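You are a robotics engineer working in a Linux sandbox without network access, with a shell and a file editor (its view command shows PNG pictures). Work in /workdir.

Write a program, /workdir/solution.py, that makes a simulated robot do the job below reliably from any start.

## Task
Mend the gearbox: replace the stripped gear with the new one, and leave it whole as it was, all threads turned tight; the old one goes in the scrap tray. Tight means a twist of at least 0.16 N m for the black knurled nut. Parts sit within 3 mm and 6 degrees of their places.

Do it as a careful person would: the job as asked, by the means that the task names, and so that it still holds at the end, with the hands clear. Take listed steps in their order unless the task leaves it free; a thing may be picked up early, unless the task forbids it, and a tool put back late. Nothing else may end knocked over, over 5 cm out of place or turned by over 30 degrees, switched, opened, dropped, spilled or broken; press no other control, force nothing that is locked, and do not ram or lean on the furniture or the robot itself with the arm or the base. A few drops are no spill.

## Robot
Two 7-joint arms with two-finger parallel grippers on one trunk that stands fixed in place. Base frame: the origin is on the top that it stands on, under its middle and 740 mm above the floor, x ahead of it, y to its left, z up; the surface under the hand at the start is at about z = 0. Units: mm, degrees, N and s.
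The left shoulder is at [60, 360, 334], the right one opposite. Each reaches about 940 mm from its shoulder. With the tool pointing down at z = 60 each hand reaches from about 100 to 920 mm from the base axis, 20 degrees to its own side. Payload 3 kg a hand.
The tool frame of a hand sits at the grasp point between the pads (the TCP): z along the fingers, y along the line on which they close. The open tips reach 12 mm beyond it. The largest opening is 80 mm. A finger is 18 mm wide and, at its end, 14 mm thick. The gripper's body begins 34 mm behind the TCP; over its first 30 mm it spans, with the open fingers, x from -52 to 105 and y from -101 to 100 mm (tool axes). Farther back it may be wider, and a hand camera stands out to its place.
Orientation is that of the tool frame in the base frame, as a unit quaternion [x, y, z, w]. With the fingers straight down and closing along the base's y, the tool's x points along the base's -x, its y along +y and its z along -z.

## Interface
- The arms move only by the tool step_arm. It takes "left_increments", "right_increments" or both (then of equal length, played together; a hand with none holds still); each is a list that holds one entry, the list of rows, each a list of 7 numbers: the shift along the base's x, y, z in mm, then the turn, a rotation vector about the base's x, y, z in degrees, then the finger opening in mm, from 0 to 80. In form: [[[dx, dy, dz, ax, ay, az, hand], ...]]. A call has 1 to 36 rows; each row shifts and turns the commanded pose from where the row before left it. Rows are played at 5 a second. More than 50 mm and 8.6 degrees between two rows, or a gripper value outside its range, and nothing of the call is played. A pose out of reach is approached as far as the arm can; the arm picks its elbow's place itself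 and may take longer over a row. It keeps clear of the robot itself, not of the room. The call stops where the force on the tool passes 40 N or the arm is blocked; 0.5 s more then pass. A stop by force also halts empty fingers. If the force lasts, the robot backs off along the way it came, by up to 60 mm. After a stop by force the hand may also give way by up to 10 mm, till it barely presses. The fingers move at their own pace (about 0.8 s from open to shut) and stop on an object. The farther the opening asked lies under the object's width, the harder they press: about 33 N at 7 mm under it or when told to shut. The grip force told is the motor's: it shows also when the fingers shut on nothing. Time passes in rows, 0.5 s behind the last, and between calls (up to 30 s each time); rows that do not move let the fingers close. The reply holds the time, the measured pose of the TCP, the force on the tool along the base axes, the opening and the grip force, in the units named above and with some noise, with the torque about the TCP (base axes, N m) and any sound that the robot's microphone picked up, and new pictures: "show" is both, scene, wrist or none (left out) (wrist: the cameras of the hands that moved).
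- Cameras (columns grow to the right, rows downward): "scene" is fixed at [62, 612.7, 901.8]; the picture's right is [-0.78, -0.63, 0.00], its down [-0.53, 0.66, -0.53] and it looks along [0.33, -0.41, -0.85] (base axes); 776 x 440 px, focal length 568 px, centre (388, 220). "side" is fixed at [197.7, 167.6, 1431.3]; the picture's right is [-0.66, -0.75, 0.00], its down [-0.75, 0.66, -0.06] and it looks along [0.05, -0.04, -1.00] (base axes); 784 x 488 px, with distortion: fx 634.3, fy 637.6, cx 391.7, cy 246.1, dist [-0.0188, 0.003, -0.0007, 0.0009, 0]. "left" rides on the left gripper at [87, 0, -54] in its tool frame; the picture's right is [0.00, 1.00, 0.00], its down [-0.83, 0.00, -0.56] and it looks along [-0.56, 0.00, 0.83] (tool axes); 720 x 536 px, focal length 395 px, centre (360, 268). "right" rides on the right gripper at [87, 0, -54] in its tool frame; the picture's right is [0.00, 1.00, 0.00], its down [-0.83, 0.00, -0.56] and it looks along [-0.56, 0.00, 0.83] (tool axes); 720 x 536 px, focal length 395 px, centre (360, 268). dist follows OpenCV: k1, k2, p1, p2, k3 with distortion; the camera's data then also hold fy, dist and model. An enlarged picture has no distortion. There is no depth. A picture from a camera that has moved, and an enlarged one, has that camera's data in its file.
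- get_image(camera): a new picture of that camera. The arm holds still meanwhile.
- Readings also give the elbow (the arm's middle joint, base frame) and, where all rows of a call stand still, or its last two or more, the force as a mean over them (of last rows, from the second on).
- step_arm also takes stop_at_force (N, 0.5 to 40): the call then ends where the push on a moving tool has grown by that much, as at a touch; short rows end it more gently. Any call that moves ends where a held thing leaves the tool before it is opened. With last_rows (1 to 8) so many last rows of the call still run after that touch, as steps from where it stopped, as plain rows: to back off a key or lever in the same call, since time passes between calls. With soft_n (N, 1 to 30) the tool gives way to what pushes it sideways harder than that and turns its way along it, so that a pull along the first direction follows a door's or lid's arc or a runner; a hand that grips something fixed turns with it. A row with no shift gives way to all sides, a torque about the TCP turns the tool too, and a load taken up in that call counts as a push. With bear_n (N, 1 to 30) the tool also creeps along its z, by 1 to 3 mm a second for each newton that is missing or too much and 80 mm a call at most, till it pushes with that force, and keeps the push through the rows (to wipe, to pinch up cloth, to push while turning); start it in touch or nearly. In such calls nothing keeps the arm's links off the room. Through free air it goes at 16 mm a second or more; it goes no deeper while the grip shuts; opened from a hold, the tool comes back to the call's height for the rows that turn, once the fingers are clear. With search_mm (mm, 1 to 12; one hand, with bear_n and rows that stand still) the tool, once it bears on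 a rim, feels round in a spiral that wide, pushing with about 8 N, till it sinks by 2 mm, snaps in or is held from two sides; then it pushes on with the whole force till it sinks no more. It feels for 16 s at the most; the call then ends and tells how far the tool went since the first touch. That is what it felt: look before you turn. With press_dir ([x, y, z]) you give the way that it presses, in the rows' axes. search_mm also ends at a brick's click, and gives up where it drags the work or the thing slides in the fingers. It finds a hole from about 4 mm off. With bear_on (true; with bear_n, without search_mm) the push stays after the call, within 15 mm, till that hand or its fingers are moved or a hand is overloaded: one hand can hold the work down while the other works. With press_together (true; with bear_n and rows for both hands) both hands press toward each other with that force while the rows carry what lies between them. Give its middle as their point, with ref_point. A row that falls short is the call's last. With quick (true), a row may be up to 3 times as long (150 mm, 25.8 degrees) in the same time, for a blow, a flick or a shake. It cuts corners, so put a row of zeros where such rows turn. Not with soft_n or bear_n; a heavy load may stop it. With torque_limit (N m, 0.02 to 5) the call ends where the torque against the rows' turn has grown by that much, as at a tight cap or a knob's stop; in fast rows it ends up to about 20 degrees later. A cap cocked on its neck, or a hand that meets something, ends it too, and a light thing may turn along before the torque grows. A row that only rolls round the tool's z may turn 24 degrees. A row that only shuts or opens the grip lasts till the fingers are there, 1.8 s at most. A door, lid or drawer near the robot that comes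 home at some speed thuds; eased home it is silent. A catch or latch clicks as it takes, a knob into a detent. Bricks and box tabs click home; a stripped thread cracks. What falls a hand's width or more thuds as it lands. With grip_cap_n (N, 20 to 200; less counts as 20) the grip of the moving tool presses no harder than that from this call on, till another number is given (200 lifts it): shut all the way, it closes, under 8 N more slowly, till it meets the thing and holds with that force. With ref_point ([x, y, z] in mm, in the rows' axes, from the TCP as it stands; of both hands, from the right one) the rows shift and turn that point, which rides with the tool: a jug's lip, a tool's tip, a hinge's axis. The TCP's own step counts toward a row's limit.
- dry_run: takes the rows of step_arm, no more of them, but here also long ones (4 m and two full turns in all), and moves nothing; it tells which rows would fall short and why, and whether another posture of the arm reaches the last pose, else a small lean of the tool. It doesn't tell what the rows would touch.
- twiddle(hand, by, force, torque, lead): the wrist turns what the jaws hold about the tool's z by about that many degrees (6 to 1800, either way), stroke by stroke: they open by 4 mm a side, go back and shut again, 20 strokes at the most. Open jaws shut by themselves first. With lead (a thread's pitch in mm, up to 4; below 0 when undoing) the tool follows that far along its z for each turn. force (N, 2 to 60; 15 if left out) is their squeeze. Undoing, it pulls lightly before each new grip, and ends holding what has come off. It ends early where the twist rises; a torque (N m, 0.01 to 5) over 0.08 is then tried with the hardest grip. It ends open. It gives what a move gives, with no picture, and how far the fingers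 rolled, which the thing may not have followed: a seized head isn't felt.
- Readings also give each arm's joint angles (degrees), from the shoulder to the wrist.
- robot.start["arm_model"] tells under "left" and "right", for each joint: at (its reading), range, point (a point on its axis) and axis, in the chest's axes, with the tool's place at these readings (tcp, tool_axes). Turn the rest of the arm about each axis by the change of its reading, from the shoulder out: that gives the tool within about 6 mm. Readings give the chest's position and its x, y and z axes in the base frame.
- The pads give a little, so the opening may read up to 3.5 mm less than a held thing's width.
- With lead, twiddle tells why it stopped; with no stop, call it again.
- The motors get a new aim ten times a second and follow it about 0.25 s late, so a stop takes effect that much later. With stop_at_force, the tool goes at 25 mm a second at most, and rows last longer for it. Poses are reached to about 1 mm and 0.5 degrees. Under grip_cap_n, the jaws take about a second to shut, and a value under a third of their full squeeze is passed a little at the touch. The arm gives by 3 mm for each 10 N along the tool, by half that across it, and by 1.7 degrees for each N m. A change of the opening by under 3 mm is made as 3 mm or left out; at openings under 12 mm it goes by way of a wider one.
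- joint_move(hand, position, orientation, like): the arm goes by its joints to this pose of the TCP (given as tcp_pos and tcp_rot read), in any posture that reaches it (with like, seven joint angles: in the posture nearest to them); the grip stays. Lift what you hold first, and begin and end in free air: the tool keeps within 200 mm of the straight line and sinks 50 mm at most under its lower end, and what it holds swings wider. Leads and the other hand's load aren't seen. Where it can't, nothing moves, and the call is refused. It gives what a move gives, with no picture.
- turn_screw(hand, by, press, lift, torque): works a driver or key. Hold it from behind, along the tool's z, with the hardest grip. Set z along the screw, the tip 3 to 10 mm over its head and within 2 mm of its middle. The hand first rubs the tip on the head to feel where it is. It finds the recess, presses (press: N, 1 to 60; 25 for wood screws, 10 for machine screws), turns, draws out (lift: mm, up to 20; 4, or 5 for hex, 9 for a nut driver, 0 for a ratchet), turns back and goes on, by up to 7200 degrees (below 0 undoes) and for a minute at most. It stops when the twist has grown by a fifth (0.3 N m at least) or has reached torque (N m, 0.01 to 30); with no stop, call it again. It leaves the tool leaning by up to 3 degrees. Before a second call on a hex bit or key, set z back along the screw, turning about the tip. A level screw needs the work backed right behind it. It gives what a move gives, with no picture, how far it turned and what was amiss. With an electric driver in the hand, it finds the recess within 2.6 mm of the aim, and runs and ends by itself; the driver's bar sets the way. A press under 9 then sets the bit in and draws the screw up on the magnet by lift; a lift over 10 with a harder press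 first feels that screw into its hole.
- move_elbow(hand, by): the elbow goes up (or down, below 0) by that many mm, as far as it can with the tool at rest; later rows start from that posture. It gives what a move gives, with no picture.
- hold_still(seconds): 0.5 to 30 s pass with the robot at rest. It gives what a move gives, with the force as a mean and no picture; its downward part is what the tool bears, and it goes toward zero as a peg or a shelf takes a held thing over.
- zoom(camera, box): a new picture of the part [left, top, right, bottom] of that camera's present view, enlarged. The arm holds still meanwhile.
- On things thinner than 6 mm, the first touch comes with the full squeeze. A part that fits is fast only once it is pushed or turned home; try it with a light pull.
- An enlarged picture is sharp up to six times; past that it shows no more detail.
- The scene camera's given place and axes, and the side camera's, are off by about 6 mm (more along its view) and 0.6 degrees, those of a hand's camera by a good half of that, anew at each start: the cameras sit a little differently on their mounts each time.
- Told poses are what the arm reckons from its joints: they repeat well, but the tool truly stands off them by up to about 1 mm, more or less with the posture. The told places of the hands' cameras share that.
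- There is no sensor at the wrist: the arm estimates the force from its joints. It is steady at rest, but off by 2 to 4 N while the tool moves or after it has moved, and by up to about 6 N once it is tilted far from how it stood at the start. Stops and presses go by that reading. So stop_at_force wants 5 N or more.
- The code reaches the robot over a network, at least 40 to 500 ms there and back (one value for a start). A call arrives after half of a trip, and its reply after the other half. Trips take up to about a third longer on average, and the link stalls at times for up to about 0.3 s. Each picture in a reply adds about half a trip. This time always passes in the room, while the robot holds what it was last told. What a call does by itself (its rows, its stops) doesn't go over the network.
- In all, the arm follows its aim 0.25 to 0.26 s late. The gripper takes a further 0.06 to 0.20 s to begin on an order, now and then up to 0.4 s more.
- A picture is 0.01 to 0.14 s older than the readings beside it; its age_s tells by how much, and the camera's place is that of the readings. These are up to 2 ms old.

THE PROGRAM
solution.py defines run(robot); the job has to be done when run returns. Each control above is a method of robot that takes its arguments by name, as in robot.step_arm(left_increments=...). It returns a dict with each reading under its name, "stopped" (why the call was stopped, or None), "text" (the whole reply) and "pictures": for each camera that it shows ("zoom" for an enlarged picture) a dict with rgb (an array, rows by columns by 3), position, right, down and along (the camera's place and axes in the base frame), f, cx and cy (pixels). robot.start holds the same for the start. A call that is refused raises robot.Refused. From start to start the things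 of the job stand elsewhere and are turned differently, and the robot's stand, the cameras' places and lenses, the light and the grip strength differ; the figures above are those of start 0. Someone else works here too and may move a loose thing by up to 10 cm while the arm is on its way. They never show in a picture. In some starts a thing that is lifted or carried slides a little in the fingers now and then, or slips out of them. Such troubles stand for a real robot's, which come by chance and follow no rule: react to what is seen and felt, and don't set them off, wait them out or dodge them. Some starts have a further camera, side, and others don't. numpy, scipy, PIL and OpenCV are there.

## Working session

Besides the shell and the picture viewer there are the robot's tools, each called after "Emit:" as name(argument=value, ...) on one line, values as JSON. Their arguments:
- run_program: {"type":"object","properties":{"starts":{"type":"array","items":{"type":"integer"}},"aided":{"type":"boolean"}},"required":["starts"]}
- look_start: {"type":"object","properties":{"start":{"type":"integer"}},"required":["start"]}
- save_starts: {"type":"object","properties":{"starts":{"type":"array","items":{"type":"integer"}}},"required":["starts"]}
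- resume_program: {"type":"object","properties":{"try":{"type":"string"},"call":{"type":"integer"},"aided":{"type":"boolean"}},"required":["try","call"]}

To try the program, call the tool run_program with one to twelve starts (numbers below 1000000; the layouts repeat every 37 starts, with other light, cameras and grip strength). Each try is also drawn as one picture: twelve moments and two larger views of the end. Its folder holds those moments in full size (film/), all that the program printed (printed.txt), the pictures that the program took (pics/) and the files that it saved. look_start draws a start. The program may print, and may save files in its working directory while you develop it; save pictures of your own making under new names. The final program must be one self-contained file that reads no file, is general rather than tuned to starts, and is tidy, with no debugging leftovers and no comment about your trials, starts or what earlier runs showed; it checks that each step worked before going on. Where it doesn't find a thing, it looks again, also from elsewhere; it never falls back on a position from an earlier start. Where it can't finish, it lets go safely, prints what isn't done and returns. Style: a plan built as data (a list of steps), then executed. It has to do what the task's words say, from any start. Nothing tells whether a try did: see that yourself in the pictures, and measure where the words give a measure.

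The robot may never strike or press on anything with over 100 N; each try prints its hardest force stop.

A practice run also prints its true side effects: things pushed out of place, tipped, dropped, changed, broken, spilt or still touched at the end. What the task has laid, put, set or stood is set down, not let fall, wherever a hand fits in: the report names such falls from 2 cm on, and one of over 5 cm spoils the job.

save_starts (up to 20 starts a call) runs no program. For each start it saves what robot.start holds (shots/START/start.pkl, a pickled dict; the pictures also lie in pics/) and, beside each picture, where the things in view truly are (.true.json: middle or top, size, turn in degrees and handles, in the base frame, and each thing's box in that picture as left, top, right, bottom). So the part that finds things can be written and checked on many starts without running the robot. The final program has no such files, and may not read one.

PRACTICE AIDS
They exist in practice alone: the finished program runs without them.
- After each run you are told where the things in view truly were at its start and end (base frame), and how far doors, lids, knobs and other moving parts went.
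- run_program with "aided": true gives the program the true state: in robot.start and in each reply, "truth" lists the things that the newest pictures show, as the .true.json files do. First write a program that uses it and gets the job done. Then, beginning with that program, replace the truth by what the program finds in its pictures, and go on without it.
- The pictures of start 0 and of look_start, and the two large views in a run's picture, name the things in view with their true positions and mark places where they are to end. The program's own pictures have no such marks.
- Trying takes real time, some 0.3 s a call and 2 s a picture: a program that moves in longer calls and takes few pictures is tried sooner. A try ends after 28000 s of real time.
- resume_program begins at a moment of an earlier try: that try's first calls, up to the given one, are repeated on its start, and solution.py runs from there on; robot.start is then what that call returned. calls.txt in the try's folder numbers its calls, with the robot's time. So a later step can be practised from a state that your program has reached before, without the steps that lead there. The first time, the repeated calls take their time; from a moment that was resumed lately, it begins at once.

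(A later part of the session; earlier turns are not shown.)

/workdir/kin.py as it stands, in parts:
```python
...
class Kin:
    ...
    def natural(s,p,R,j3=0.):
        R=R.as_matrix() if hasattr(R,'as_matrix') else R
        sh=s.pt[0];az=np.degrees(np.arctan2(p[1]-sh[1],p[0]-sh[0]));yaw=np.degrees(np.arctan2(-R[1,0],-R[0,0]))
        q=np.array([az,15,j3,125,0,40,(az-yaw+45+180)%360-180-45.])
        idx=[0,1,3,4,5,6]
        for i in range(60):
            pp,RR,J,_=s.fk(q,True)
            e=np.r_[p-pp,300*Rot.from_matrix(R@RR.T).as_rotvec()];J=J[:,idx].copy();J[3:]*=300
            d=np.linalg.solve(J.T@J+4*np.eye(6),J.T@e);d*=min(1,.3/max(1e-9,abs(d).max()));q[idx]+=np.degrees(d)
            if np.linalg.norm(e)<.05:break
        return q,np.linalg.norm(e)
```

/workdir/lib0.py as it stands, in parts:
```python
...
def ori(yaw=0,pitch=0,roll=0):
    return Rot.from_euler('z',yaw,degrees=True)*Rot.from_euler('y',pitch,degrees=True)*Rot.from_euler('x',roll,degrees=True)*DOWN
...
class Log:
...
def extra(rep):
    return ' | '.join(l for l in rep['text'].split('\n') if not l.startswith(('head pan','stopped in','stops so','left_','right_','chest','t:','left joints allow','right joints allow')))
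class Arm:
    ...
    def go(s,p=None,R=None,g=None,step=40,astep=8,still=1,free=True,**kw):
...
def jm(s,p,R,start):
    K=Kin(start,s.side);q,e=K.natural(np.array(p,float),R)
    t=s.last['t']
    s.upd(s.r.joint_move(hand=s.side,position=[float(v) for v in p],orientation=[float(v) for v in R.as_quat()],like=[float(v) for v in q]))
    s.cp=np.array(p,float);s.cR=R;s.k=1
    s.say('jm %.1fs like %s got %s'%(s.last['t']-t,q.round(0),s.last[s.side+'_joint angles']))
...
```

View /workdir/v/a.png

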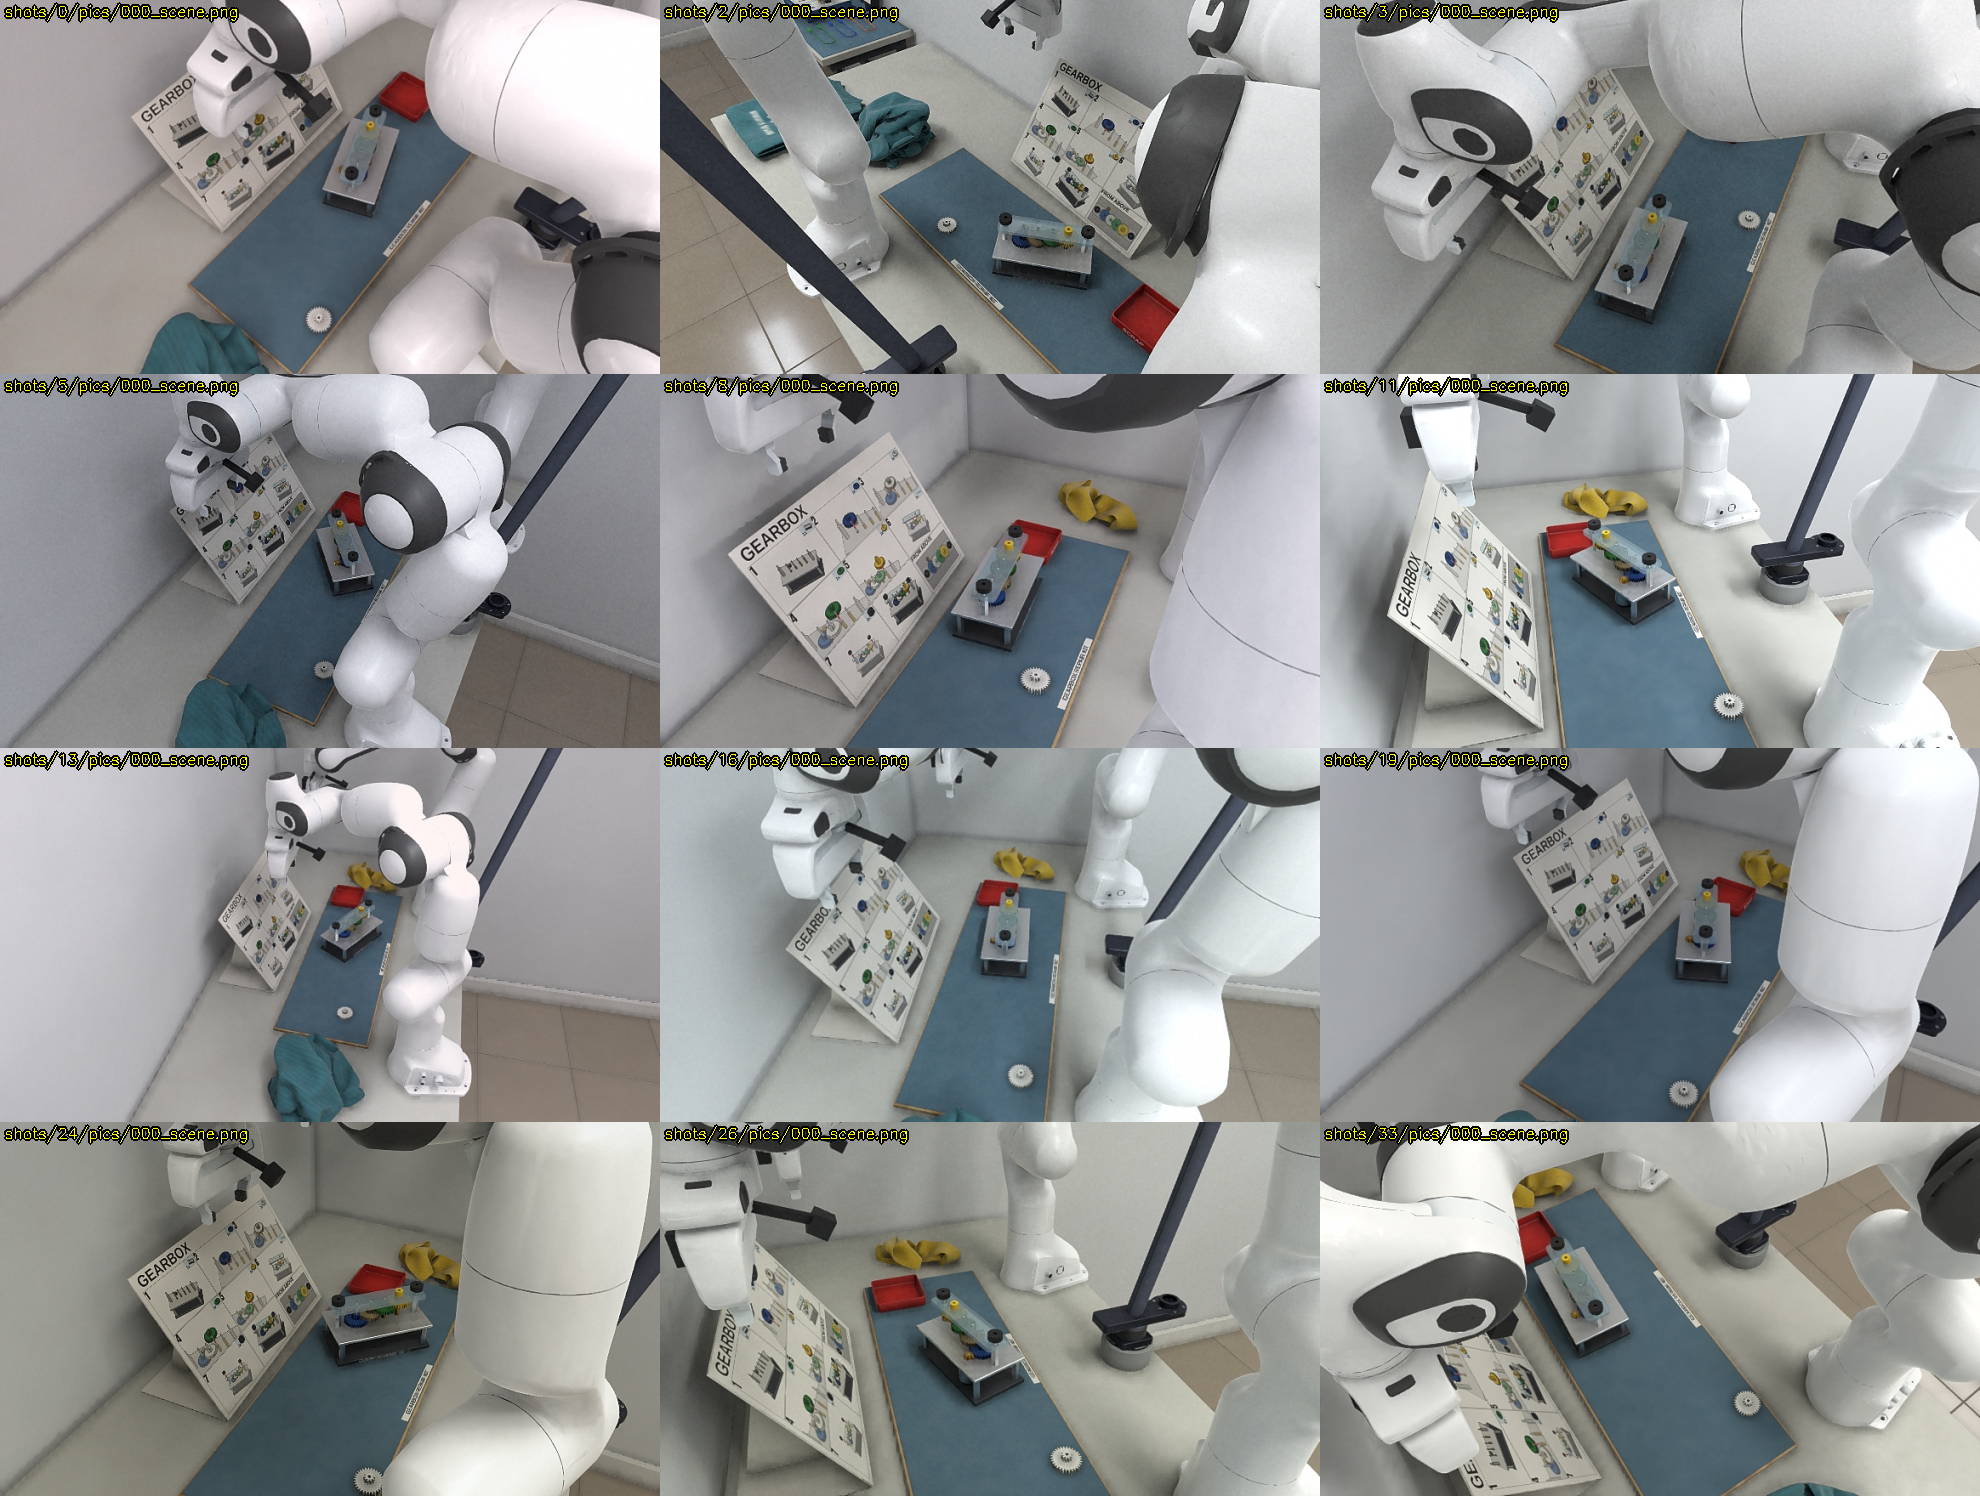

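```bash
cd /workdir; python3 - <<'E'
import pickle,numpy as np
np.set_printoptions(precision=0,suppress=True,linewidth=200)
def hit(p,u,v,z=0):
    d=np.array(p['along'])+np.array(p['right'])*(u-p['cx'])/p['f']+np.array(p['down'])*(v-p['cy'])/p['f'];o=np.array(p['position']);return o+d*(z-o[2])/d[2]
for s,(u,v) in ((11,(282,113)),(8,(364,90)),(26,(300,100)),(24,(371,104))):
    p=pickle.load(open(f'shots/{s}/start.pkl','rb'))['pictures']['scene'];print(s,hit(p,u,v))
for s in range(37):
    S=pickle.load(open(f'shots/{s}/start.pkl','rb'));print(s,np.array(S['pictures']['scene']['position']),np.array(S['left_tcp_pos']),np.array(S['right_tcp_pos']),S['left_opening'],end=' | ' if s%2==0 else '\n')
E
```

```text
11 [ 386. -740.    0.]
8 [ 754. -724.   -0.]
26 [ 234. -897.    0.]
24 [ 747. -646.    0.]
0 [ 62. 613. 902.] [417. 306. 383.] [550. -36. 339.] 80.0 | 1 [-94.   7. 888.] [490. 279. 328.] [ 523. -201.  338.] 80.0
2 [-115. -350.  839.] [548. 363. 359.] [ 607. -127.  364.] 80.0 | 3 [188. 656. 867.] [537. 371. 359.] [484. -40. 398.] 80.0
4 [259. 684. 760.] [599. 258. 377.] [ 520. -167.  352.] 79.9 | 5 [ -67.  842. 1048.] [489. 223. 387.] [ 512. -192.  398.] 80.1
6 [ 513. -448.  943.] [557. 405. 318.] [ 584. -102.  319.] 79.9 | 7 [ 74. 794. 659.] [578. 332. 395.] [ 557. -108.  341.] 80.0
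8 [119. 587. 686.] [564. 133. 401.] [ 394. -332.  319.] 80.1 | 9 [ 59. 704. 683.] [527. 217. 309.] [ 489. -157.  404.] 80.0
10 [234. 709. 627.] [516. 288. 304.] [ 587. -231.  304.] 80.0 | 11 [467. 767. 661.] [551. 171. 399.] [ 610. -297.  390.] 80.0
12 [-96. 302. 846.] [578. 132. 366.] [ 528. -292.  316.] 79.9 | 13 [ 101. 1227. 1182.] [484.  45. 373.] [ 510. -442.  357.] 79.9
14 [ -35. 1071.  852.] [504. 377. 368.] [ 517. -129.  381.] 80.0 | 15 [196. 655. 724.] [498. 251. 374.] [ 470. -211.  397.] 80.2
16 [226. 705. 724.] [538. 236. 381.] [ 480. -269.  346.] 79.9 | 17 [125. 807. 684.] [528. 421. 316.] [ 578. -130.  327.] 80.0
18 [ 41. 677. 776.] [479. 396. 348.] [ 599. -156.  340.] 80.1 | 19 [ 71. 685. 716.] [581. 123. 350.] [ 554. -321.  374.] 80.0
20 [-95.   3. 887.] [517. 359. 372.] [ 628. -163.  299.] 80.0 | 21 [ -82. -338.  852.] [483. 423. 343.] [630. -38. 386.] 79.9
22 [-128. 1002.  846.] [510. 255. 357.] [ 609. -214.  326.] 80.0 | 23 [ 45. 727. 650.] [514. 299. 320.] [ 509. -128.  404.] 80.1
24 [ 78. 690. 705.] [558.  60. 348.] [ 595. -351.  383.] 79.9 | 25 [193. 648. 792.] [476. 348. 357.] [ 589. -134.  358.] 80.0
26 [515. 659. 634.] [615. 118. 347.] [ 562. -340.  311.] 80.0 | 27 [132. 645. 758.] [439. 332. 368.] [ 618. -131.  312.] 80.1
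28 [395. 600. 825.] [559. 189. 350.] [ 567. -314.  298.] 79.9 | 29 [  86. 1003.  899.] [512. 234. 342.] [ 594. -204.  298.] 80.1
30 [164. 779. 640.] [564. 273. 385.] [ 541. -181.  344.] 80.0 | 31 [ 63. 681. 686.] [618. 235. 385.] [ 526. -254.  375.] 80.0
32 [-112. -323.  900.] [522. 423. 300.] [479. -72. 391.] 80.1 | 33 [574. 467. 912.] [638. 163. 397.] [ 511. -310.  330.] 80.1
34 [-109.  897. 1036.] [594. 360. 330.] [537. -87. 364.] 80.0 | 35 [ 78. 759. 729.] [423. 411. 363.] [590.   8. 335.] 80.0
36 [-15. 708. 761.] [464. 486. 297.] [665. -20. 296.] 80.0 | 
```

```bash
cd /workdir
python3 - <<'E'
import re
s=open('/workdir/kin.py').read()
s=s.replace("q=np.array([az,15,j3,125,0,40,(az-yaw+45+180)%360-180-45.])","g=np.sign(s.ax[0][2]);q=np.array([g*az,15,j3,125,0,40,(g*(az-yaw)+45+180)%360-180-45.])")
open('/workdir/kin.py','w').write(s)
E
cat > solution.py <<'E'
import sys;sys.path.insert(0,'/workdir')
from lib0 import *
import io,contextlib
def run(robot):
    robot=Log(robot);T0=time.time();S=robot.start
    out=io.StringIO()
    with contextlib.redirect_stdout(out): msg=work(robot,S)
    open('detail.txt','w').write(out.getvalue());print(msg,'real %.0f'%(time.time()-T0))
def work(robot,S):
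    msg=[]
    B=Arm(robot,'left');B.jm([380,600,450],ori(0),S)
    A=Arm(robot,'right')
    A.jm([330,50,520],ori(0,15),S);r=robot.get_image(camera='right')
    T={t['name']:t for t in r['truth']}
    g=T['gearbox frame'];c=np.array([*g['centre'][:2],0]);a=g['yaw'];u=np.array([np.cos(np.radians(a)),np.sin(np.radians(a)),0]);Z=np.array([0,0,1.])
    near=lambda y:min(np.linalg.norm((c+k*83*u)[:2]-[60,y]) for k in(1,-1))
    if near(360)>near(-360): A.jm([400,-470,560],ori(0),S);W=B;y0=a
    else: W=A;y0=a+180
    msg.append(W.side)
    def view(dyaw,back,z,pitch=0):
        R=ori(y0+dyaw,pitch);p=c+ori(y0+dyaw).apply([back,0,0])+z*Z
        try: W.jm(p,R,S);robot.get_image(camera=W.side)
        except robot.Refused as e: msg.append(f'view {dyaw} refused')
    view(0,0,300,15);view(-90,0,230);view(90,0,230);view(-90,-20,260,15);view(0,45,230);
    W.go(W.cp-45*Z);robot.get_image(camera=W.side);W.go(W.cp+45*Z);view(180,45,230);view(0,45,230)
    tr=np.array(T['scrap tray']['centre'])
    try:
        W.jm([tr[0],tr[1],200],ori(y0),S);robot.get_image(camera=W.side)
    except robot.Refused as e: msg.append('tray refused')
    W.jm(c+260*Z,ori(y0),S)
    n=np.array(T['new gear']['centre'])
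    if W is A: A.jm([400,-470,560],ori(0),S)
    to=np.degrees(np.arctan2(n[1]-360,n[0]-60));rr=np.hypot(n[1]-360,n[0]-60)
    pitch=30 if rr<300 else 0
    R=ori(to,pitch);back=R.apply([0,0,-1])
    try:
        B.jm(np.array([n[0],n[1],33])+back*210,R,S);robot.get_image(camera='left')
        if abs((n[:2]-c[:2])@[-u[1],u[0]])>200 or abs((n[:2]-c[:2])@u[:2])>230:
            B.go(np.array([n[0],n[1],33])+back*55,stop_at_force=10);robot.get_image(camera='left');msg.append(str(B.last['left_joint angles']))
            B.go(np.array([n[0],n[1],33])+back*210)
    except Exception as e: msg.append('new gear %.0f: %s'%(rr,e))
    msg.append(extra(B.last)[:150])
    return msg
E
```

```text
(no output)
```

Emit:
run_program(starts=[0,3,4,5,10,13,14,21,24,26,33,36], aided=true)

```text
start 0: the program crashed; ended at 39 s after 20 calls; force stops 0; side effects: none; picture: runs/021_start0/film.png
truly, at the start (base frame, mm): gearbox frame middle [377.0, 104.0, 72.0], turned -70.0 degrees; blue gear middle [362.0, 146.0, 85.0], turned -70.0 degrees; new gear middle [242.0, 415.0, 21.0], turned -9.0 degrees; green gear middle [382.0, 90.0, 103.0], turned -70.0 degrees; yellow output gear middle [392.0, 62.0, 119.0], turned -70.0 degrees; clear gear cover middle [377.0, 104.0, 120.0], turned -70.0 degrees; black knurled nut middle [349.0, 182.0, 132.0], turned -70.0 degrees; black knurled nut middle [405.0, 26.0, 132.0], turned -70.0 degrees; stripped gear middle [372.0, 118.0, 94.0], turned -70.0 degrees; scrap top [416.0, -145.0, 16.0], turned -90.0 degrees; gearbox repair leaflet middle [618.0, 189.0, 133.0], turned -89.0 degrees; scrap tray middle [416.0, -145.0, 25.0], turned -90.0 degrees; gearbox repair kit board middle [350.0, 150.0, 6.0], turned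 -90.0 degrees
truly, at the end (base frame, mm): gearbox frame middle [377.0, 104.0, 72.0], turned -70.0 degrees; blue gear middle [362.0, 146.0, 85.0], turned -70.0 degrees; new gear middle [242.0, 415.0, 21.0], turned -9.0 degrees; green gear middle [382.0, 90.0, 103.0], turned -70.0 degrees; yellow output gear middle [392.0, 62.0, 119.0], turned -70.0 degrees; clear gear cover middle [377.0, 104.0, 120.0], turned -70.0 degrees; black knurled nut middle [349.0, 182.0, 132.0], turned -70.0 degrees; black knurled nut middle [405.0, 26.0, 132.0], turned -70.0 degrees; stripped gear middle [372.0, 118.0, 94.0], turned -70.0 degrees; scrap top [416.0, -145.0, 16.0], turned -90.0 degrees; gearbox repair kit board middle [350.0, 150.0, 6.0], turned -90.0 degrees; gearbox repair leaflet middle [618.0, 189.0, 133.0], turned -89.0 degrees; scrap tray middle [416.0, -145.0, 25.0], turned -90.0 degrees; teal t-shirt middle [323.0, 627.0, 45.0], its own corners (two of the hem, then the upper outer ends) [[333.0, 621.0, 55.0], [339.0, 712.0, 1.0], [344.0, 643.0, 1.0], [203.0, 665.0, 1.0]], the middle of its top edge [288.0, 643.0, 4.0], 13% lying open
Traceback (most recent call last):
  File "solution.py", line 7, in run
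    with contextlib.redirect_stdout(out): msg=work(robot,S)
                                              ~~~~^^^^^^^^^
  File "solution.py", line 26, in work
    tr=np.array(T['scrap tray']['centre'])
                ~^^^^^^^^^^^^^^
KeyError: 'scrap tray'

start 3: the program crashed; ended at 36 s after 20 calls; force stops 0; side effects: none; picture: runs/021_start3/film.png
truly, at the start (base frame, mm): gearbox frame middle [393.0, 172.0, 72.0], turned -88.0 degrees; blue gear middle [391.0, 217.0, 85.0], turned -88.0 degrees; new gear middle [236.0, -24.0, 21.0], turned -86.0 degrees; green gear middle [393.0, 157.0, 103.0], turned -88.0 degrees; yellow output gear middle [394.0, 127.0, 119.0], turned -88.0 degrees; clear gear cover middle [393.0, 172.0, 120.0], turned -88.0 degrees; black knurled nut middle [390.0, 255.0, 132.0], turned -88.0 degrees; black knurled nut middle [395.0, 89.0, 132.0], turned -88.0 degrees; stripped gear middle [392.0, 187.0, 94.0], turned -88.0 degrees; scrap top [375.0, -291.0, 16.0], turned -93.0 degrees; gearbox repair leaflet middle [609.0, 30.0, 133.0], turned -90.0 degrees; teal t-shirt middle [323.0, 527.0, 45.0], its own corners (two of the hem, then the upper outer ends) [[333.0, 521.0, 55.0], [339.0, 612.0, 1.0], [344.0, 543.0, 1.0], [203.0, 565.0, 1.0]], the middle of its top edge [288.0, 543.0, 4.0], 13% lying open; gearbox repair kit board middle [325.0, 7.0, 6.0], turned -93.0 degrees
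truly, at the end (base frame, mm): gearbox frame middle [393.0, 172.0, 72.0], turned -88.0 degrees; blue gear middle [391.0, 217.0, 85.0], turned -88.0 degrees; new gear middle [236.0, -24.0, 21.0], turned -86.0 degrees; green gear middle [393.0, 157.0, 103.0], turned -88.0 degrees; yellow output gear middle [394.0, 127.0, 119.0], turned -88.0 degrees; clear gear cover middle [393.0, 172.0, 120.0], turned -88.0 degrees; black knurled nut middle [390.0, 255.0, 132.0], turned -88.0 degrees; black knurled nut middle [395.0, 89.0, 132.0], turned -88.0 degrees; stripped gear middle [392.0, 187.0, 94.0], turned -88.0 degrees; scrap top [375.0, -291.0, 16.0], turned -93.0 degrees; gearbox repair kit board middle [325.0, 7.0, 6.0], turned -93.0 degrees; gearbox repair leaflet middle [609.0, 30.0, 133.0], turned -90.0 degrees; teal t-shirt middle [323.0, 527.0, 45.0], its own corners (two of the hem, then the upper outer ends) [[333.0, 521.0, 55.0], [339.0, 612.0, 1.0], [344.0, 543.0, 1.0], [203.0, 565.0, 1.0]], the middle of its top edge [288.0, 543.0, 4.0], 13% lying open
Traceback (most recent call last):
  File "solution.py", line 7, in run
    with contextlib.redirect_stdout(out): msg=work(robot,S)
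                                              ~~~~^^^^^^^^^
  File "solution.py", line 26, in work
    tr=np.array(T['scrap tray']['centre'])
                ~^^^^^^^^^^^^^^
KeyError: 'scrap tray'

start 4: the program crashed; ended at 39 s after 20 calls; force stops 0; side effects: none; picture: runs/021_start4/film.png
truly, at the start (base frame, mm): gearbox frame middle [332.0, 46.0, 72.0], turned -85.0 degrees; blue gear middle [329.0, 90.0, 85.0], turned -85.0 degrees; new gear middle [222.0, 41.0, 21.0], turned 137.0 degrees; green gear middle [334.0, 31.0, 103.0], turned -85.0 degrees; yellow output gear middle [336.0, 1.0, 119.0], turned -85.0 degrees; clear gear cover middle [332.0, 46.0, 120.0], turned -85.0 degrees; black knurled nut middle [325.0, 128.0, 132.0], turned -85.0 degrees; black knurled nut middle [339.0, -37.0, 132.0], turned -85.0 degrees; stripped gear middle [331.0, 61.0, 94.0], turned -85.0 degrees; scrap top [409.0, -284.0, 16.0], turned -90.0 degrees; gearbox repair leaflet middle [610.0, 8.0, 133.0], turned -90.0 degrees; scrap tray middle [409.0, -284.0, 25.0], turned -90.0 degrees; gearbox repair kit board middle [346.0, 12.0, 6.0], turned -90.0 degrees
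truly, at the end (base frame, mm): gearbox frame middle [332.0, 46.0, 72.0], turned -85.0 degrees; blue gear middle [329.0, 90.0, 85.0], turned -85.0 degrees; new gear middle [222.0, 41.0, 21.0], turned 137.0 degrees; green gear middle [334.0, 31.0, 103.0], turned -85.0 degrees; yellow output gear middle [336.0, 1.0, 119.0], turned -85.0 degrees; clear gear cover middle [332.0, 46.0, 120.0], turned -85.0 degrees; black knurled nut middle [325.0, 128.0, 132.0], turned -85.0 degrees; black knurled nut middle [339.0, -37.0, 132.0], turned -85.0 degrees; stripped gear middle [331.0, 61.0, 94.0], turned -85.0 degrees; scrap top [409.0, -284.0, 16.0], turned -90.0 degrees; gearbox repair kit board middle [346.0, 12.0, 6.0], turned -90.0 degrees; gearbox repair leaflet middle [610.0, 8.0, 133.0], turned -90.0 degrees; scrap tray middle [409.0, -284.0, 25.0], turned -90.0 degrees; teal t-shirt middle [323.0, 527.0, 45.0], its own corners (two of the hem, then the upper outer ends) [[333.0, 521.0, 55.0], [339.0, 612.0, 1.0], [344.0, 543.0, 1.0], [203.0, 565.0, 1.0]], the middle of its top edge [288.0, 543.0, 4.0], 13% lying open
Traceback (most recent call last):
  File "solution.py", line 7, in run
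    with contextlib.redirect_stdout(out): msg=work(robot,S)
                                              ~~~~^^^^^^^^^
  File "solution.py", line 26, in work
    tr=np.array(T['scrap tray']['centre'])
                ~^^^^^^^^^^^^^^
KeyError: 'scrap tray'

start 5: the program crashed; ended at 28 s after 14 calls; force stops 0; side effects: none; picture: runs/021_start5/film.png
truly, at the start (base frame, mm): gearbox frame middle [326.0, -30.0, 72.0], turned -50.0 degrees; blue gear middle [297.0, 4.0, 85.0], turned -50.0 degrees; new gear middle [224.0, 288.0, 21.0], turned 151.0 degrees; green gear middle [336.0, -42.0, 103.0], turned -50.0 degrees; yellow output gear middle [355.0, -65.0, 119.0], turned -50.0 degrees; clear gear cover middle [326.0, -30.0, 120.0], turned -50.0 degrees; black knurled nut middle [272.0, 33.0, 132.0], turned -50.0 degrees; black knurled nut middle [380.0, -94.0, 132.0], turned -50.0 degrees; stripped gear middle [316.0, -19.0, 94.0], turned -50.0 degrees; scrap top [397.0, -248.0, 16.0], turned -89.0 degrees; gearbox repair leaflet middle [607.0, -5.0, 133.0], turned -90.0 degrees; scrap tray middle [397.0, -248.0, 25.0], turned -89.0 degrees; gearbox repair kit board middle [328.0, 46.0, 6.0], turned -89.0 degrees
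truly, at the end (base frame, mm): gearbox frame middle [326.0, -30.0, 72.0], turned -50.0 degrees; blue gear middle [297.0, 4.0, 85.0], turned -50.0 degrees; new gear middle [224.0, 288.0, 21.0], turned 151.0 degrees; green gear middle [336.0, -42.0, 103.0], turned -50.0 degrees; yellow output gear middle [355.0, -65.0, 119.0], turned -50.0 degrees; clear gear cover middle [326.0, -30.0, 120.0], turned -50.0 degrees; black knurled nut middle [272.0, 33.0, 132.0], turned -50.0 degrees; black knurled nut middle [380.0, -94.0, 132.0], turned -50.0 degrees; stripped gear middle [316.0, -19.0, 94.0], turned -50.0 degrees; scrap top [397.0, -248.0, 16.0], turned -89.0 degrees; gearbox repair kit board middle [328.0, 46.0, 6.0], turned -89.0 degrees; scrap tray middle [397.0, -248.0, 25.0], turned -89.0 degrees; gearbox repair leaflet middle [607.0, -5.0, 133.0], turned -90.0 degrees; teal t-shirt middle [323.0, 527.0, 45.0], its own corners (two of the hem, then the upper outer ends) [[333.0, 521.0, 55.0], [339.0, 612.0, 1.0], [344.0, 543.0, 1.0], [203.0, 565.0, 1.0]], the middle of its top edge [288.0, 543.0, 4.0], 13% lying open; yellow cloth middle [310.0, -448.0, 20.0], its own corners [[200.0, -410.0, 1.0], [305.0, -462.0, 1.0], [354.0, -529.0, 1.0], [317.0, -385.0, 1.0]], 20% lying open
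Traceback (most recent call last):
  File "solution.py", line 7, in run
    with contextlib.redirect_stdout(out): msg=work(robot,S)
                                              ~~~~^^^^^^^^^
  File "solution.py", line 25, in work
    W.go(W.cp-45*Z);robot.get_image(camera=W.side);W.go(W.cp+45*Z);view(180,45,230);view(0,45,230)
    ~~~~^^^^^^^^^^^
  File "/workdir/lib0.py", line 51, in go
    rep=s.rows(rows,**kw)
  File "/workdir/lib0.py", line 32, in rows
    rep=s.upd(s.r.step_arm(**{s.side+'_increments':[[list(map(float,r)) for r in rows]]},**kw))
              ~~~~~~~~~~~~^^^^^^^^^^^^^^^^^^^^^^^^^^^^^^^^^^^^^^^^^^^^^^^^^^^^^^^^^^^^^^^^^^^^
  File "/workdir/lib0.py", line 14, in call
    rep=getattr(s.r,name)(**kw);s.n+=1
Refused: 80.1 is not a number from 0 to 80

start 10: the program crashed; ended at 35 s after 20 calls; force stops 0; side effects: none; picture: runs/021_start10/film.png
truly, at the start (base frame, mm): gearbox frame middle [273.0, 21.0, 72.0], turned -94.0 degrees; blue gear middle [276.0, 66.0, 85.0], turned -94.0 degrees; new gear middle [272.0, 178.0, 21.0], turned 33.0 degrees; green gear middle [272.0, 7.0, 103.0], turned -94.0 degrees; yellow output gear middle [269.0, -23.0, 119.0], turned -94.0 degrees; clear gear cover middle [273.0, 21.0, 120.0], turned -94.0 degrees; black knurled nut middle [279.0, 104.0, 132.0], turned -94.0 degrees; black knurled nut middle [266.0, -61.0, 132.0], turned -94.0 degrees; stripped gear middle [274.0, 36.0, 94.0], turned -94.0 degrees; scrap top [398.0, -254.0, 16.0], turned -89.0 degrees; gearbox repair leaflet middle [596.0, 81.0, 133.0], turned -89.0 degrees; scrap tray middle [398.0, -254.0, 25.0], turned -89.0 degrees; teal t-shirt middle [323.0, 527.0, 45.0], its own corners (two of the hem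, then the upper outer ends) [[333.0, 521.0, 55.0], [339.0, 612.0, 1.0], [344.0, 543.0, 1.0], [203.0, 565.0, 1.0]], the middle of its top edge [288.0, 543.0, 4.0], 13% lying open; gearbox repair kit board middle [328.0, 40.0, 6.0], turned -89.0 degrees
truly, at the end (base frame, mm): gearbox frame middle [273.0, 21.0, 72.0], turned -94.0 degrees; blue gear middle [276.0, 66.0, 85.0], turned -94.0 degrees; new gear middle [272.0, 178.0, 21.0], turned 33.0 degrees; green gear middle [272.0, 7.0, 103.0], turned -94.0 degrees; yellow output gear middle [269.0, -23.0, 119.0], turned -94.0 degrees; clear gear cover middle [273.0, 21.0, 120.0], turned -94.0 degrees; black knurled nut middle [279.0, 104.0, 132.0], turned -94.0 degrees; black knurled nut middle [266.0, -61.0, 132.0], turned -94.0 degrees; stripped gear middle [274.0, 36.0, 94.0], turned -94.0 degrees; scrap top [398.0, -254.0, 16.0], turned -89.0 degrees; gearbox repair kit board middle [328.0, 40.0, 6.0], turned -89.0 degrees; scrap tray middle [398.0, -254.0, 25.0], turned -89.0 degrees; gearbox repair leaflet middle [596.0, 81.0, 133.0], turned -89.0 degrees; teal t-shirt middle [323.0, 527.0, 45.0], its own corners (two of the hem, then the upper outer ends) [[333.0, 521.0, 55.0], [339.0, 612.0, 1.0], [344.0, 543.0, 1.0], [203.0, 565.0, 1.0]], the middle of its top edge [288.0, 543.0, 4.0], 13% lying open
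Traceback (most recent call last):
  File "solution.py", line 7, in run
    with contextlib.redirect_stdout(out): msg=work(robot,S)
                                              ~~~~^^^^^^^^^
  File "solution.py", line 26, in work
    tr=np.array(T['scrap tray']['centre'])
                ~^^^^^^^^^^^^^^
KeyError: 'scrap tray'

start 13: the program crashed; ended at 40 s after 21 calls; force stops 0; side effects: none; picture: runs/021_start13/film.png
truly, at the start (base frame, mm): gearbox frame middle [315.0, -100.0, 72.0], turned -120.0 degrees; blue gear middle [337.0, -62.0, 85.0], turned -120.0 degrees; new gear middle [276.0, 227.0, 21.0], turned -118.0 degrees; green gear middle [307.0, -113.0, 103.0], turned -120.0 degrees; yellow output gear middle [292.0, -139.0, 119.0], turned -120.0 degrees; clear gear cover middle [315.0, -100.0, 120.0], turned -120.0 degrees; black knurled nut middle [356.0, -29.0, 132.0], turned -120.0 degrees; black knurled nut middle [273.0, -172.0, 132.0], turned -120.0 degrees; stripped gear middle [322.0, -88.0, 94.0], turned -120.0 degrees; scrap top [373.0, -340.0, 16.0], turned -92.0 degrees; gearbox repair leaflet middle [597.0, -36.0, 133.0], turned -92.0 degrees; scrap tray middle [373.0, -340.0, 25.0], turned -92.0 degrees; yellow cloth middle [310.0, -498.0, 20.0], its own corners [[201.0, -460.0, 1.0], [306.0, -512.0, 1.0], [354.0, -579.0, 1.0], [317.0, -435.0, 1.0]], 20% lying open; gearbox repair kit board middle [319.0, -43.0, 6.0], turned -92.0 degrees
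truly, at the end (base frame, mm): gearbox frame middle [315.0, -100.0, 72.0], turned -120.0 degrees; blue gear middle [337.0, -62.0, 85.0], turned -120.0 degrees; new gear middle [276.0, 227.0, 21.0], turned -118.0 degrees; green gear middle [307.0, -113.0, 103.0], turned -120.0 degrees; yellow output gear middle [292.0, -139.0, 119.0], turned -120.0 degrees; clear gear cover middle [315.0, -100.0, 120.0], turned -120.0 degrees; black knurled nut middle [356.0, -29.0, 132.0], turned -120.0 degrees; black knurled nut middle [273.0, -172.0, 132.0], turned -120.0 degrees; stripped gear middle [322.0, -88.0, 94.0], turned -120.0 degrees; scrap top [373.0, -340.0, 16.0], turned -92.0 degrees; gearbox repair kit board middle [319.0, -43.0, 6.0], turned -92.0 degrees; gearbox repair leaflet middle [597.0, -36.0, 133.0], turned -92.0 degrees; scrap tray middle [373.0, -340.0, 25.0], turned -92.0 degrees
Traceback (most recent call last):
  File "solution.py", line 7, in run
    with contextlib.redirect_stdout(out): msg=work(robot,S)
                                              ~~~~^^^^^^^^^
  File "solution.py", line 26, in work
    tr=np.array(T['scrap tray']['centre'])
                ~^^^^^^^^^^^^^^
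KeyError: 'scrap tray'

start 14: the program crashed; ended at 39 s after 21 calls; force stops 0; side effects: none; picture: runs/021_start14/film.png
truly, at the start (base frame, mm): gearbox frame middle [330.0, 25.0, 72.0], turned -109.0 degrees; blue gear middle [345.0, 67.0, 85.0], turned -109.0 degrees; new gear middle [239.0, 353.0, 21.0], turned 61.0 degrees; green gear middle [325.0, 11.0, 103.0], turned -109.0 degrees; yellow output gear middle [315.0, -18.0, 119.0], turned -109.0 degrees; clear gear cover middle [330.0, 25.0, 120.0], turned -109.0 degrees; black knurled nut middle [358.0, 103.0, 132.0], turned -109.0 degrees; black knurled nut middle [303.0, -54.0, 132.0], turned -109.0 degrees; stripped gear middle [335.0, 39.0, 94.0], turned -109.0 degrees; scrap top [393.0, -166.0, 16.0], turned -90.0 degrees; gearbox repair leaflet middle [605.0, 176.0, 133.0], turned -91.0 degrees; scrap tray middle [393.0, -166.0, 25.0], turned -90.0 degrees; teal t-shirt middle [323.0, 627.0, 45.0], its own corners (two of the hem, then the upper outer ends) [[333.0, 621.0, 55.0], [339.0, 712.0, 1.0], [344.0, 643.0, 1.0], [203.0, 665.0, 1.0]], the middle of its top edge [288.0, 643.0, 4.0], 13% lying open
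truly, at the end (base frame, mm): gearbox frame middle [330.0, 25.0, 72.0], turned -109.0 degrees; blue gear middle [345.0, 67.0, 85.0], turned -109.0 degrees; new gear middle [239.0, 353.0, 21.0], turned 61.0 degrees; green gear middle [325.0, 11.0, 103.0], turned -109.0 degrees; yellow output gear middle [315.0, -18.0, 119.0], turned -109.0 degrees; clear gear cover middle [330.0, 25.0, 120.0], turned -109.0 degrees; black knurled nut middle [358.0, 103.0, 132.0], turned -109.0 degrees; black knurled nut middle [303.0, -54.0, 132.0], turned -109.0 degrees; stripped gear middle [335.0, 39.0, 94.0], turned -109.0 degrees; scrap top [393.0, -166.0, 16.0], turned -90.0 degrees; gearbox repair kit board middle [328.0, 129.0, 6.0], turned -90.0 degrees; gearbox repair leaflet middle [605.0, 176.0, 133.0], turned -91.0 degrees; scrap tray middle [393.0, -166.0, 25.0], turned -90.0 degrees
Traceback (most recent call last):
  File "solution.py", line 7, in run
    with contextlib.redirect_stdout(out): msg=work(robot,S)
                                              ~~~~^^^^^^^^^
  File "solution.py", line 26, in work
    tr=np.array(T['scrap tray']['centre'])
                ~^^^^^^^^^^^^^^
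KeyError: 'scrap tray'

start 21: the program crashed; ended at 40 s after 20 calls; force stops 0; side effects: none; picture: runs/021_start21/film.png
truly, at the start (base frame, mm): gearbox frame middle [304.0, 106.0, 72.0], turned -88.0 degrees; blue gear middle [302.0, 151.0, 85.0], turned -88.0 degrees; new gear middle [302.0, 297.0, 21.0], turned -81.0 degrees; green gear middle [304.0, 91.0, 103.0], turned -88.0 degrees; yellow output gear middle [305.0, 61.0, 119.0], turned -88.0 degrees; clear gear cover middle [304.0, 106.0, 120.0], turned -88.0 degrees; black knurled nut middle [301.0, 189.0, 132.0], turned -88.0 degrees; black knurled nut middle [307.0, 23.0, 132.0], turned -88.0 degrees; stripped gear middle [303.0, 121.0, 94.0], turned -88.0 degrees; scrap top [407.0, -229.0, 16.0], turned -91.0 degrees; gearbox repair leaflet middle [609.0, 75.0, 133.0], turned -89.0 degrees; teal t-shirt middle [322.0, 577.0, 45.0], its own corners (two of the hem, then the upper outer ends) [[333.0, 572.0, 55.0], [339.0, 662.0, 1.0], [343.0, 594.0, 1.0], [203.0, 616.0, 1.0]], the middle of its top edge [288.0, 593.0, 4.0], 13% lying open
truly, at the end (base frame, mm): gearbox frame middle [304.0, 106.0, 72.0], turned -88.0 degrees; blue gear middle [302.0, 151.0, 85.0], turned -88.0 degrees; new gear middle [302.0, 297.0, 21.0], turned -81.0 degrees; green gear middle [304.0, 91.0, 103.0], turned -88.0 degrees; yellow output gear middle [305.0, 61.0, 119.0], turned -88.0 degrees; clear gear cover middle [304.0, 106.0, 120.0], turned -88.0 degrees; black knurled nut middle [301.0, 189.0, 132.0], turned -88.0 degrees; black knurled nut middle [307.0, 23.0, 132.0], turned -88.0 degrees; stripped gear middle [303.0, 121.0, 94.0], turned -88.0 degrees; scrap top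 [407.0, -229.0, 16.0], turned -91.0 degrees; gearbox repair kit board middle [347.0, 66.0, 6.0], turned -91.0 degrees; gearbox repair leaflet middle [609.0, 75.0, 133.0], turned -89.0 degrees; scrap tray middle [407.0, -229.0, 25.0], turned -91.0 degrees; teal t-shirt middle [322.0, 577.0, 45.0], its own corners (two of the hem, then the upper outer ends) [[333.0, 572.0, 55.0], [339.0, 662.0, 1.0], [343.0, 594.0, 1.0], [203.0, 616.0, 1.0]], the middle of its top edge [288.0, 593.0, 4.0], 13% lying open
Traceback (most recent call last):
  File "solution.py", line 7, in run
    with contextlib.redirect_stdout(out): msg=work(robot,S)
                                              ~~~~^^^^^^^^^
  File "solution.py", line 26, in work
    tr=np.array(T['scrap tray']['centre'])
                ~^^^^^^^^^^^^^^
KeyError: 'scrap tray'

start 24: the program crashed; ended at 41 s after 21 calls; force stops 0; side effects: none; picture: runs/021_start24/film.png
truly, at the start (base frame, mm): gearbox frame middle [339.0, -102.0, 72.0], turned -138.0 degrees; blue gear middle [372.0, -71.0, 85.0], turned -138.0 degrees; new gear middle [225.0, 227.0, 21.0], turned -13.0 degrees; green gear middle [328.0, -112.0, 103.0], turned -138.0 degrees; yellow output gear middle [306.0, -132.0, 119.0], turned -138.0 degrees; clear gear cover middle [339.0, -102.0, 120.0], turned -138.0 degrees; black knurled nut middle [400.0, -46.0, 132.0], turned -138.0 degrees; black knurled nut middle [278.0, -158.0, 132.0], turned -138.0 degrees; stripped gear middle [350.0, -92.0, 94.0], turned -138.0 degrees; scrap top [405.0, -296.0, 16.0], turned -90.0 degrees; gearbox repair leaflet middle [603.0, 1.0, 133.0], turned -88.0 degrees; gearbox repair kit board middle [342.0, -1.0, 6.0], turned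 -90.0 degrees; scrap tray middle [405.0, -296.0, 25.0], turned -90.0 degrees
truly, at the end (base frame, mm): gearbox frame middle [339.0, -102.0, 72.0], turned -138.0 degrees; blue gear middle [372.0, -71.0, 85.0], turned -138.0 degrees; new gear middle [225.0, 227.0, 21.0], turned -13.0 degrees; green gear middle [328.0, -112.0, 103.0], turned -138.0 degrees; yellow output gear middle [306.0, -132.0, 119.0], turned -138.0 degrees; clear gear cover middle [339.0, -102.0, 120.0], turned -138.0 degrees; black knurled nut middle [400.0, -46.0, 132.0], turned -138.0 degrees; black knurled nut middle [278.0, -158.0, 132.0], turned -138.0 degrees; stripped gear middle [350.0, -92.0, 94.0], turned -138.0 degrees; scrap top [405.0, -296.0, 16.0], turned -90.0 degrees; gearbox repair kit board middle [342.0, -1.0, 6.0], turned -90.0 degrees; gearbox repair leaflet middle [603.0, 1.0, 133.0], turned -88.0 degrees; scrap tray middle [405.0, -296.0, 25.0], turned -90.0 degrees; yellow cloth middle [310.0, -448.0, 20.0], its own corners [[200.0, -410.0, 1.0], [305.0, -462.0, 1.0], [354.0, -529.0, 1.0], [317.0, -385.0, 1.0]], 20% lying open
Traceback (most recent call last):
  File "solution.py", line 7, in run
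    with contextlib.redirect_stdout(out): msg=work(robot,S)
                                              ~~~~^^^^^^^^^
  File "solution.py", line 26, in work
    tr=np.array(T['scrap tray']['centre'])
                ~^^^^^^^^^^^^^^
KeyError: 'scrap tray'

start 26: the program crashed; ended at 41 s after 21 calls; force stops 0; side effects: none; picture: runs/021_start26/film.png
truly, at the start (base frame, mm): gearbox frame middle [309.0, -59.0, 72.0], turned -73.0 degrees; blue gear middle [296.0, -16.0, 85.0], turned -73.0 degrees; new gear middle [236.0, 209.0, 21.0], turned -15.0 degrees; green gear middle [314.0, -73.0, 103.0], turned -73.0 degrees; yellow output gear middle [322.0, -102.0, 119.0], turned -73.0 degrees; clear gear cover middle [309.0, -59.0, 120.0], turned -73.0 degrees; black knurled nut middle [285.0, 21.0, 132.0], turned -73.0 degrees; black knurled nut middle [333.0, -138.0, 132.0], turned -73.0 degrees; stripped gear middle [305.0, -44.0, 94.0], turned -73.0 degrees; scrap top [392.0, -349.0, 16.0], turned -91.0 degrees; gearbox repair leaflet middle [616.0, -63.0, 133.0], turned -91.0 degrees; scrap tray middle [392.0, -349.0, 25.0], turned -91.0 degrees; yellow cloth middle [310.0, -548.0, 20.0], its own corners [[200.0, -510.0, 1.0], [305.0, -562.0, 1.0], [354.0, -629.0, 1.0], [317.0, -485.0, 1.0]], 20% lying open
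truly, at the end (base frame, mm): gearbox frame middle [309.0, -59.0, 72.0], turned -73.0 degrees; blue gear middle [296.0, -16.0, 85.0], turned -73.0 degrees; new gear middle [236.0, 209.0, 21.0], turned -15.0 degrees; green gear middle [314.0, -73.0, 103.0], turned -73.0 degrees; yellow output gear middle [322.0, -102.0, 119.0], turned -73.0 degrees; clear gear cover middle [309.0, -59.0, 120.0], turned -73.0 degrees; black knurled nut middle [285.0, 21.0, 132.0], turned -73.0 degrees; black knurled nut middle [333.0, -138.0, 132.0], turned -73.0 degrees; stripped gear middle [305.0, -44.0, 94.0], turned -73.0 degrees; scrap top [392.0, -349.0, 16.0], turned -91.0 degrees; gearbox repair kit board middle [332.0, -53.0, 6.0], turned -91.0 degrees; gearbox repair leaflet middle [616.0, -63.0, 133.0], turned -91.0 degrees; scrap tray middle [392.0, -349.0, 25.0], turned -91.0 degrees
Traceback (most recent call last):
  File "solution.py", line 7, in run
    with contextlib.redirect_stdout(out): msg=work(robot,S)
                                              ~~~~^^^^^^^^^
  File "solution.py", line 26, in work
    tr=np.array(T['scrap tray']['centre'])
                ~^^^^^^^^^^^^^^
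KeyError: 'scrap tray'

start 33: the program crashed; ended at 28 s after 15 calls; force stops 0; side effects: none; picture: runs/021_start33/film.png
truly, at the start (base frame, mm): gearbox frame middle [369.0, -70.0, 72.0], turned -96.0 degrees; blue gear middle [373.0, -25.0, 85.0], turned -96.0 degrees; new gear middle [232.0, 279.0, 21.0], turned -7.0 degrees; green gear middle [367.0, -85.0, 103.0], turned -96.0 degrees; yellow output gear middle [364.0, -115.0, 119.0], turned -96.0 degrees; clear gear cover middle [369.0, -70.0, 120.0], turned -96.0 degrees; black knurled nut middle [377.0, 13.0, 132.0], turned -96.0 degrees; black knurled nut middle [360.0, -152.0, 132.0], turned -96.0 degrees; stripped gear middle [370.0, -55.0, 94.0], turned -96.0 degrees; scrap top [376.0, -286.0, 16.0], turned -93.0 degrees; scrap tray middle [376.0, -286.0, 25.0], turned -93.0 degrees; gearbox repair leaflet middle [614.0, 25.0, 133.0], turned -90.0 degrees; yellow cloth middle [310.0, -448.0, 20.0], its own corners [[201.0, -410.0, 1.0], [306.0, -462.0, 1.0], [354.0, -529.0, 1.0], [317.0, -385.0, 1.0]], 20% lying open
truly, at the end (base frame, mm): gearbox frame middle [369.0, -70.0, 72.0], turned -96.0 degrees; blue gear middle [373.0, -25.0, 85.0], turned -96.0 degrees; new gear middle [232.0, 279.0, 21.0], turned -7.0 degrees; green gear middle [367.0, -85.0, 103.0], turned -96.0 degrees; yellow output gear middle [364.0, -115.0, 119.0], turned -96.0 degrees; clear gear cover middle [369.0, -70.0, 120.0], turned -96.0 degrees; black knurled nut middle [377.0, 13.0, 132.0], turned -96.0 degrees; black knurled nut middle [360.0, -152.0, 132.0], turned -96.0 degrees; stripped gear middle [370.0, -55.0, 94.0], turned -96.0 degrees; scrap top [376.0, -286.0, 16.0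], turned -93.0 degrees; gearbox repair kit board middle [327.0, 12.0, 6.0], turned -93.0 degrees; gearbox repair leaflet middle [614.0, 25.0, 133.0], turned -90.0 degrees; scrap tray middle [376.0, -286.0, 25.0], turned -93.0 degrees
Traceback (most recent call last):
  File "solution.py", line 7, in run
    with contextlib.redirect_stdout(out): msg=work(robot,S)
                                              ~~~~^^^^^^^^^
  File "solution.py", line 25, in work
    W.go(W.cp-45*Z);robot.get_image(camera=W.side);W.go(W.cp+45*Z);view(180,45,230);view(0,45,230)
    ~~~~^^^^^^^^^^^
  File "/workdir/lib0.py", line 51, in go
    rep=s.rows(rows,**kw)
  File "/workdir/lib0.py", line 32, in rows
    rep=s.upd(s.r.step_arm(**{s.side+'_increments':[[list(map(float,r)) for r in rows]]},**kw))
              ~~~~~~~~~~~~^^^^^^^^^^^^^^^^^^^^^^^^^^^^^^^^^^^^^^^^^^^^^^^^^^^^^^^^^^^^^^^^^^^^
  File "/workdir/lib0.py", line 14, in call
    rep=getattr(s.r,name)(**kw);s.n+=1
Refused: 80.1 is not a number from 0 to 80

start 36: the program crashed; ended at 36 s after 20 calls; force stops 0; side effects: none; picture: runs/021_start36/film.png
truly, at the start (base frame, mm): gearbox frame middle [254.0, 101.0, 72.0], turned -95.0 degrees; blue gear middle [258.0, 146.0, 85.0], turned -95.0 degrees; new gear middle [249.0, 367.0, 21.0], turned 87.0 degrees; green gear middle [252.0, 86.0, 103.0], turned -95.0 degrees; yellow output gear middle [250.0, 56.0, 119.0], turned -95.0 degrees; clear gear cover middle [254.0, 101.0, 120.0], turned -95.0 degrees; black knurled nut middle [261.0, 184.0, 132.0], turned -95.0 degrees; black knurled nut middle [246.0, 19.0, 132.0], turned -95.0 degrees; stripped gear middle [255.0, 116.0, 94.0], turned -95.0 degrees; scrap top [380.0, -196.0, 16.0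], turned -88.0 degrees; gearbox repair leaflet middle [604.0, -14.0, 133.0], turned -90.0 degrees; teal t-shirt middle [322.0, 577.0, 45.0], its own corners (two of the hem, then the upper outer ends) [[333.0, 572.0, 55.0], [339.0, 662.0, 1.0], [343.0, 594.0, 1.0], [203.0, 616.0, 1.0]], the middle of its top edge [288.0, 593.0, 4.0], 13% lying open; scrap tray middle [380.0, -196.0, 25.0], turned -88.0 degrees
truly, at the end (base frame, mm): gearbox frame middle [254.0, 101.0, 72.0], turned -95.0 degrees; blue gear middle [258.0, 146.0, 85.0], turned -95.0 degrees; new gear middle [249.0, 367.0, 21.0], turned 87.0 degrees; green gear middle [252.0, 86.0, 103.0], turned -95.0 degrees; yellow output gear middle [250.0, 56.0, 119.0], turned -95.0 degrees; clear gear cover middle [254.0, 101.0, 120.0], turned -95.0 degrees; black knurled nut middle [261.0, 184.0, 132.0], turned -95.0 degrees; black knurled nut middle [246.0, 19.0, 132.0], turned -95.0 degrees; stripped gear middle [255.0, 116.0, 94.0], turned -95.0 degrees; scrap top [380.0, -196.0, 16.0], turned -88.0 degrees; gearbox repair kit board middle [306.0, 97.0, 6.0], turned -88.0 degrees; scrap tray middle [380.0, -196.0, 25.0], turned -88.0 degrees; gearbox repair leaflet middle [604.0, -14.0, 133.0], turned -90.0 degrees; teal t-shirt middle [322.0, 577.0, 45.0], its own corners (two of the hem, then the upper outer ends) [[333.0, 572.0, 55.0], [339.0, 662.0, 1.0], [343.0, 594.0, 1.0], [203.0, 616.0, 1.0]], the middle of its top edge [288.0, 593.0, 4.0], 13% lying open
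Traceback (most recent call last):
  File "solution.py", line 7, in run
    with contextlib.redirect_stdout(out): msg=work(robot,S)
                                              ~~~~^^^^^^^^^
  File "solution.py", line 26, in work
    tr=np.array(T['scrap tray']['centre'])
                ~^^^^^^^^^^^^^^
KeyError: 'scrap tray'
```

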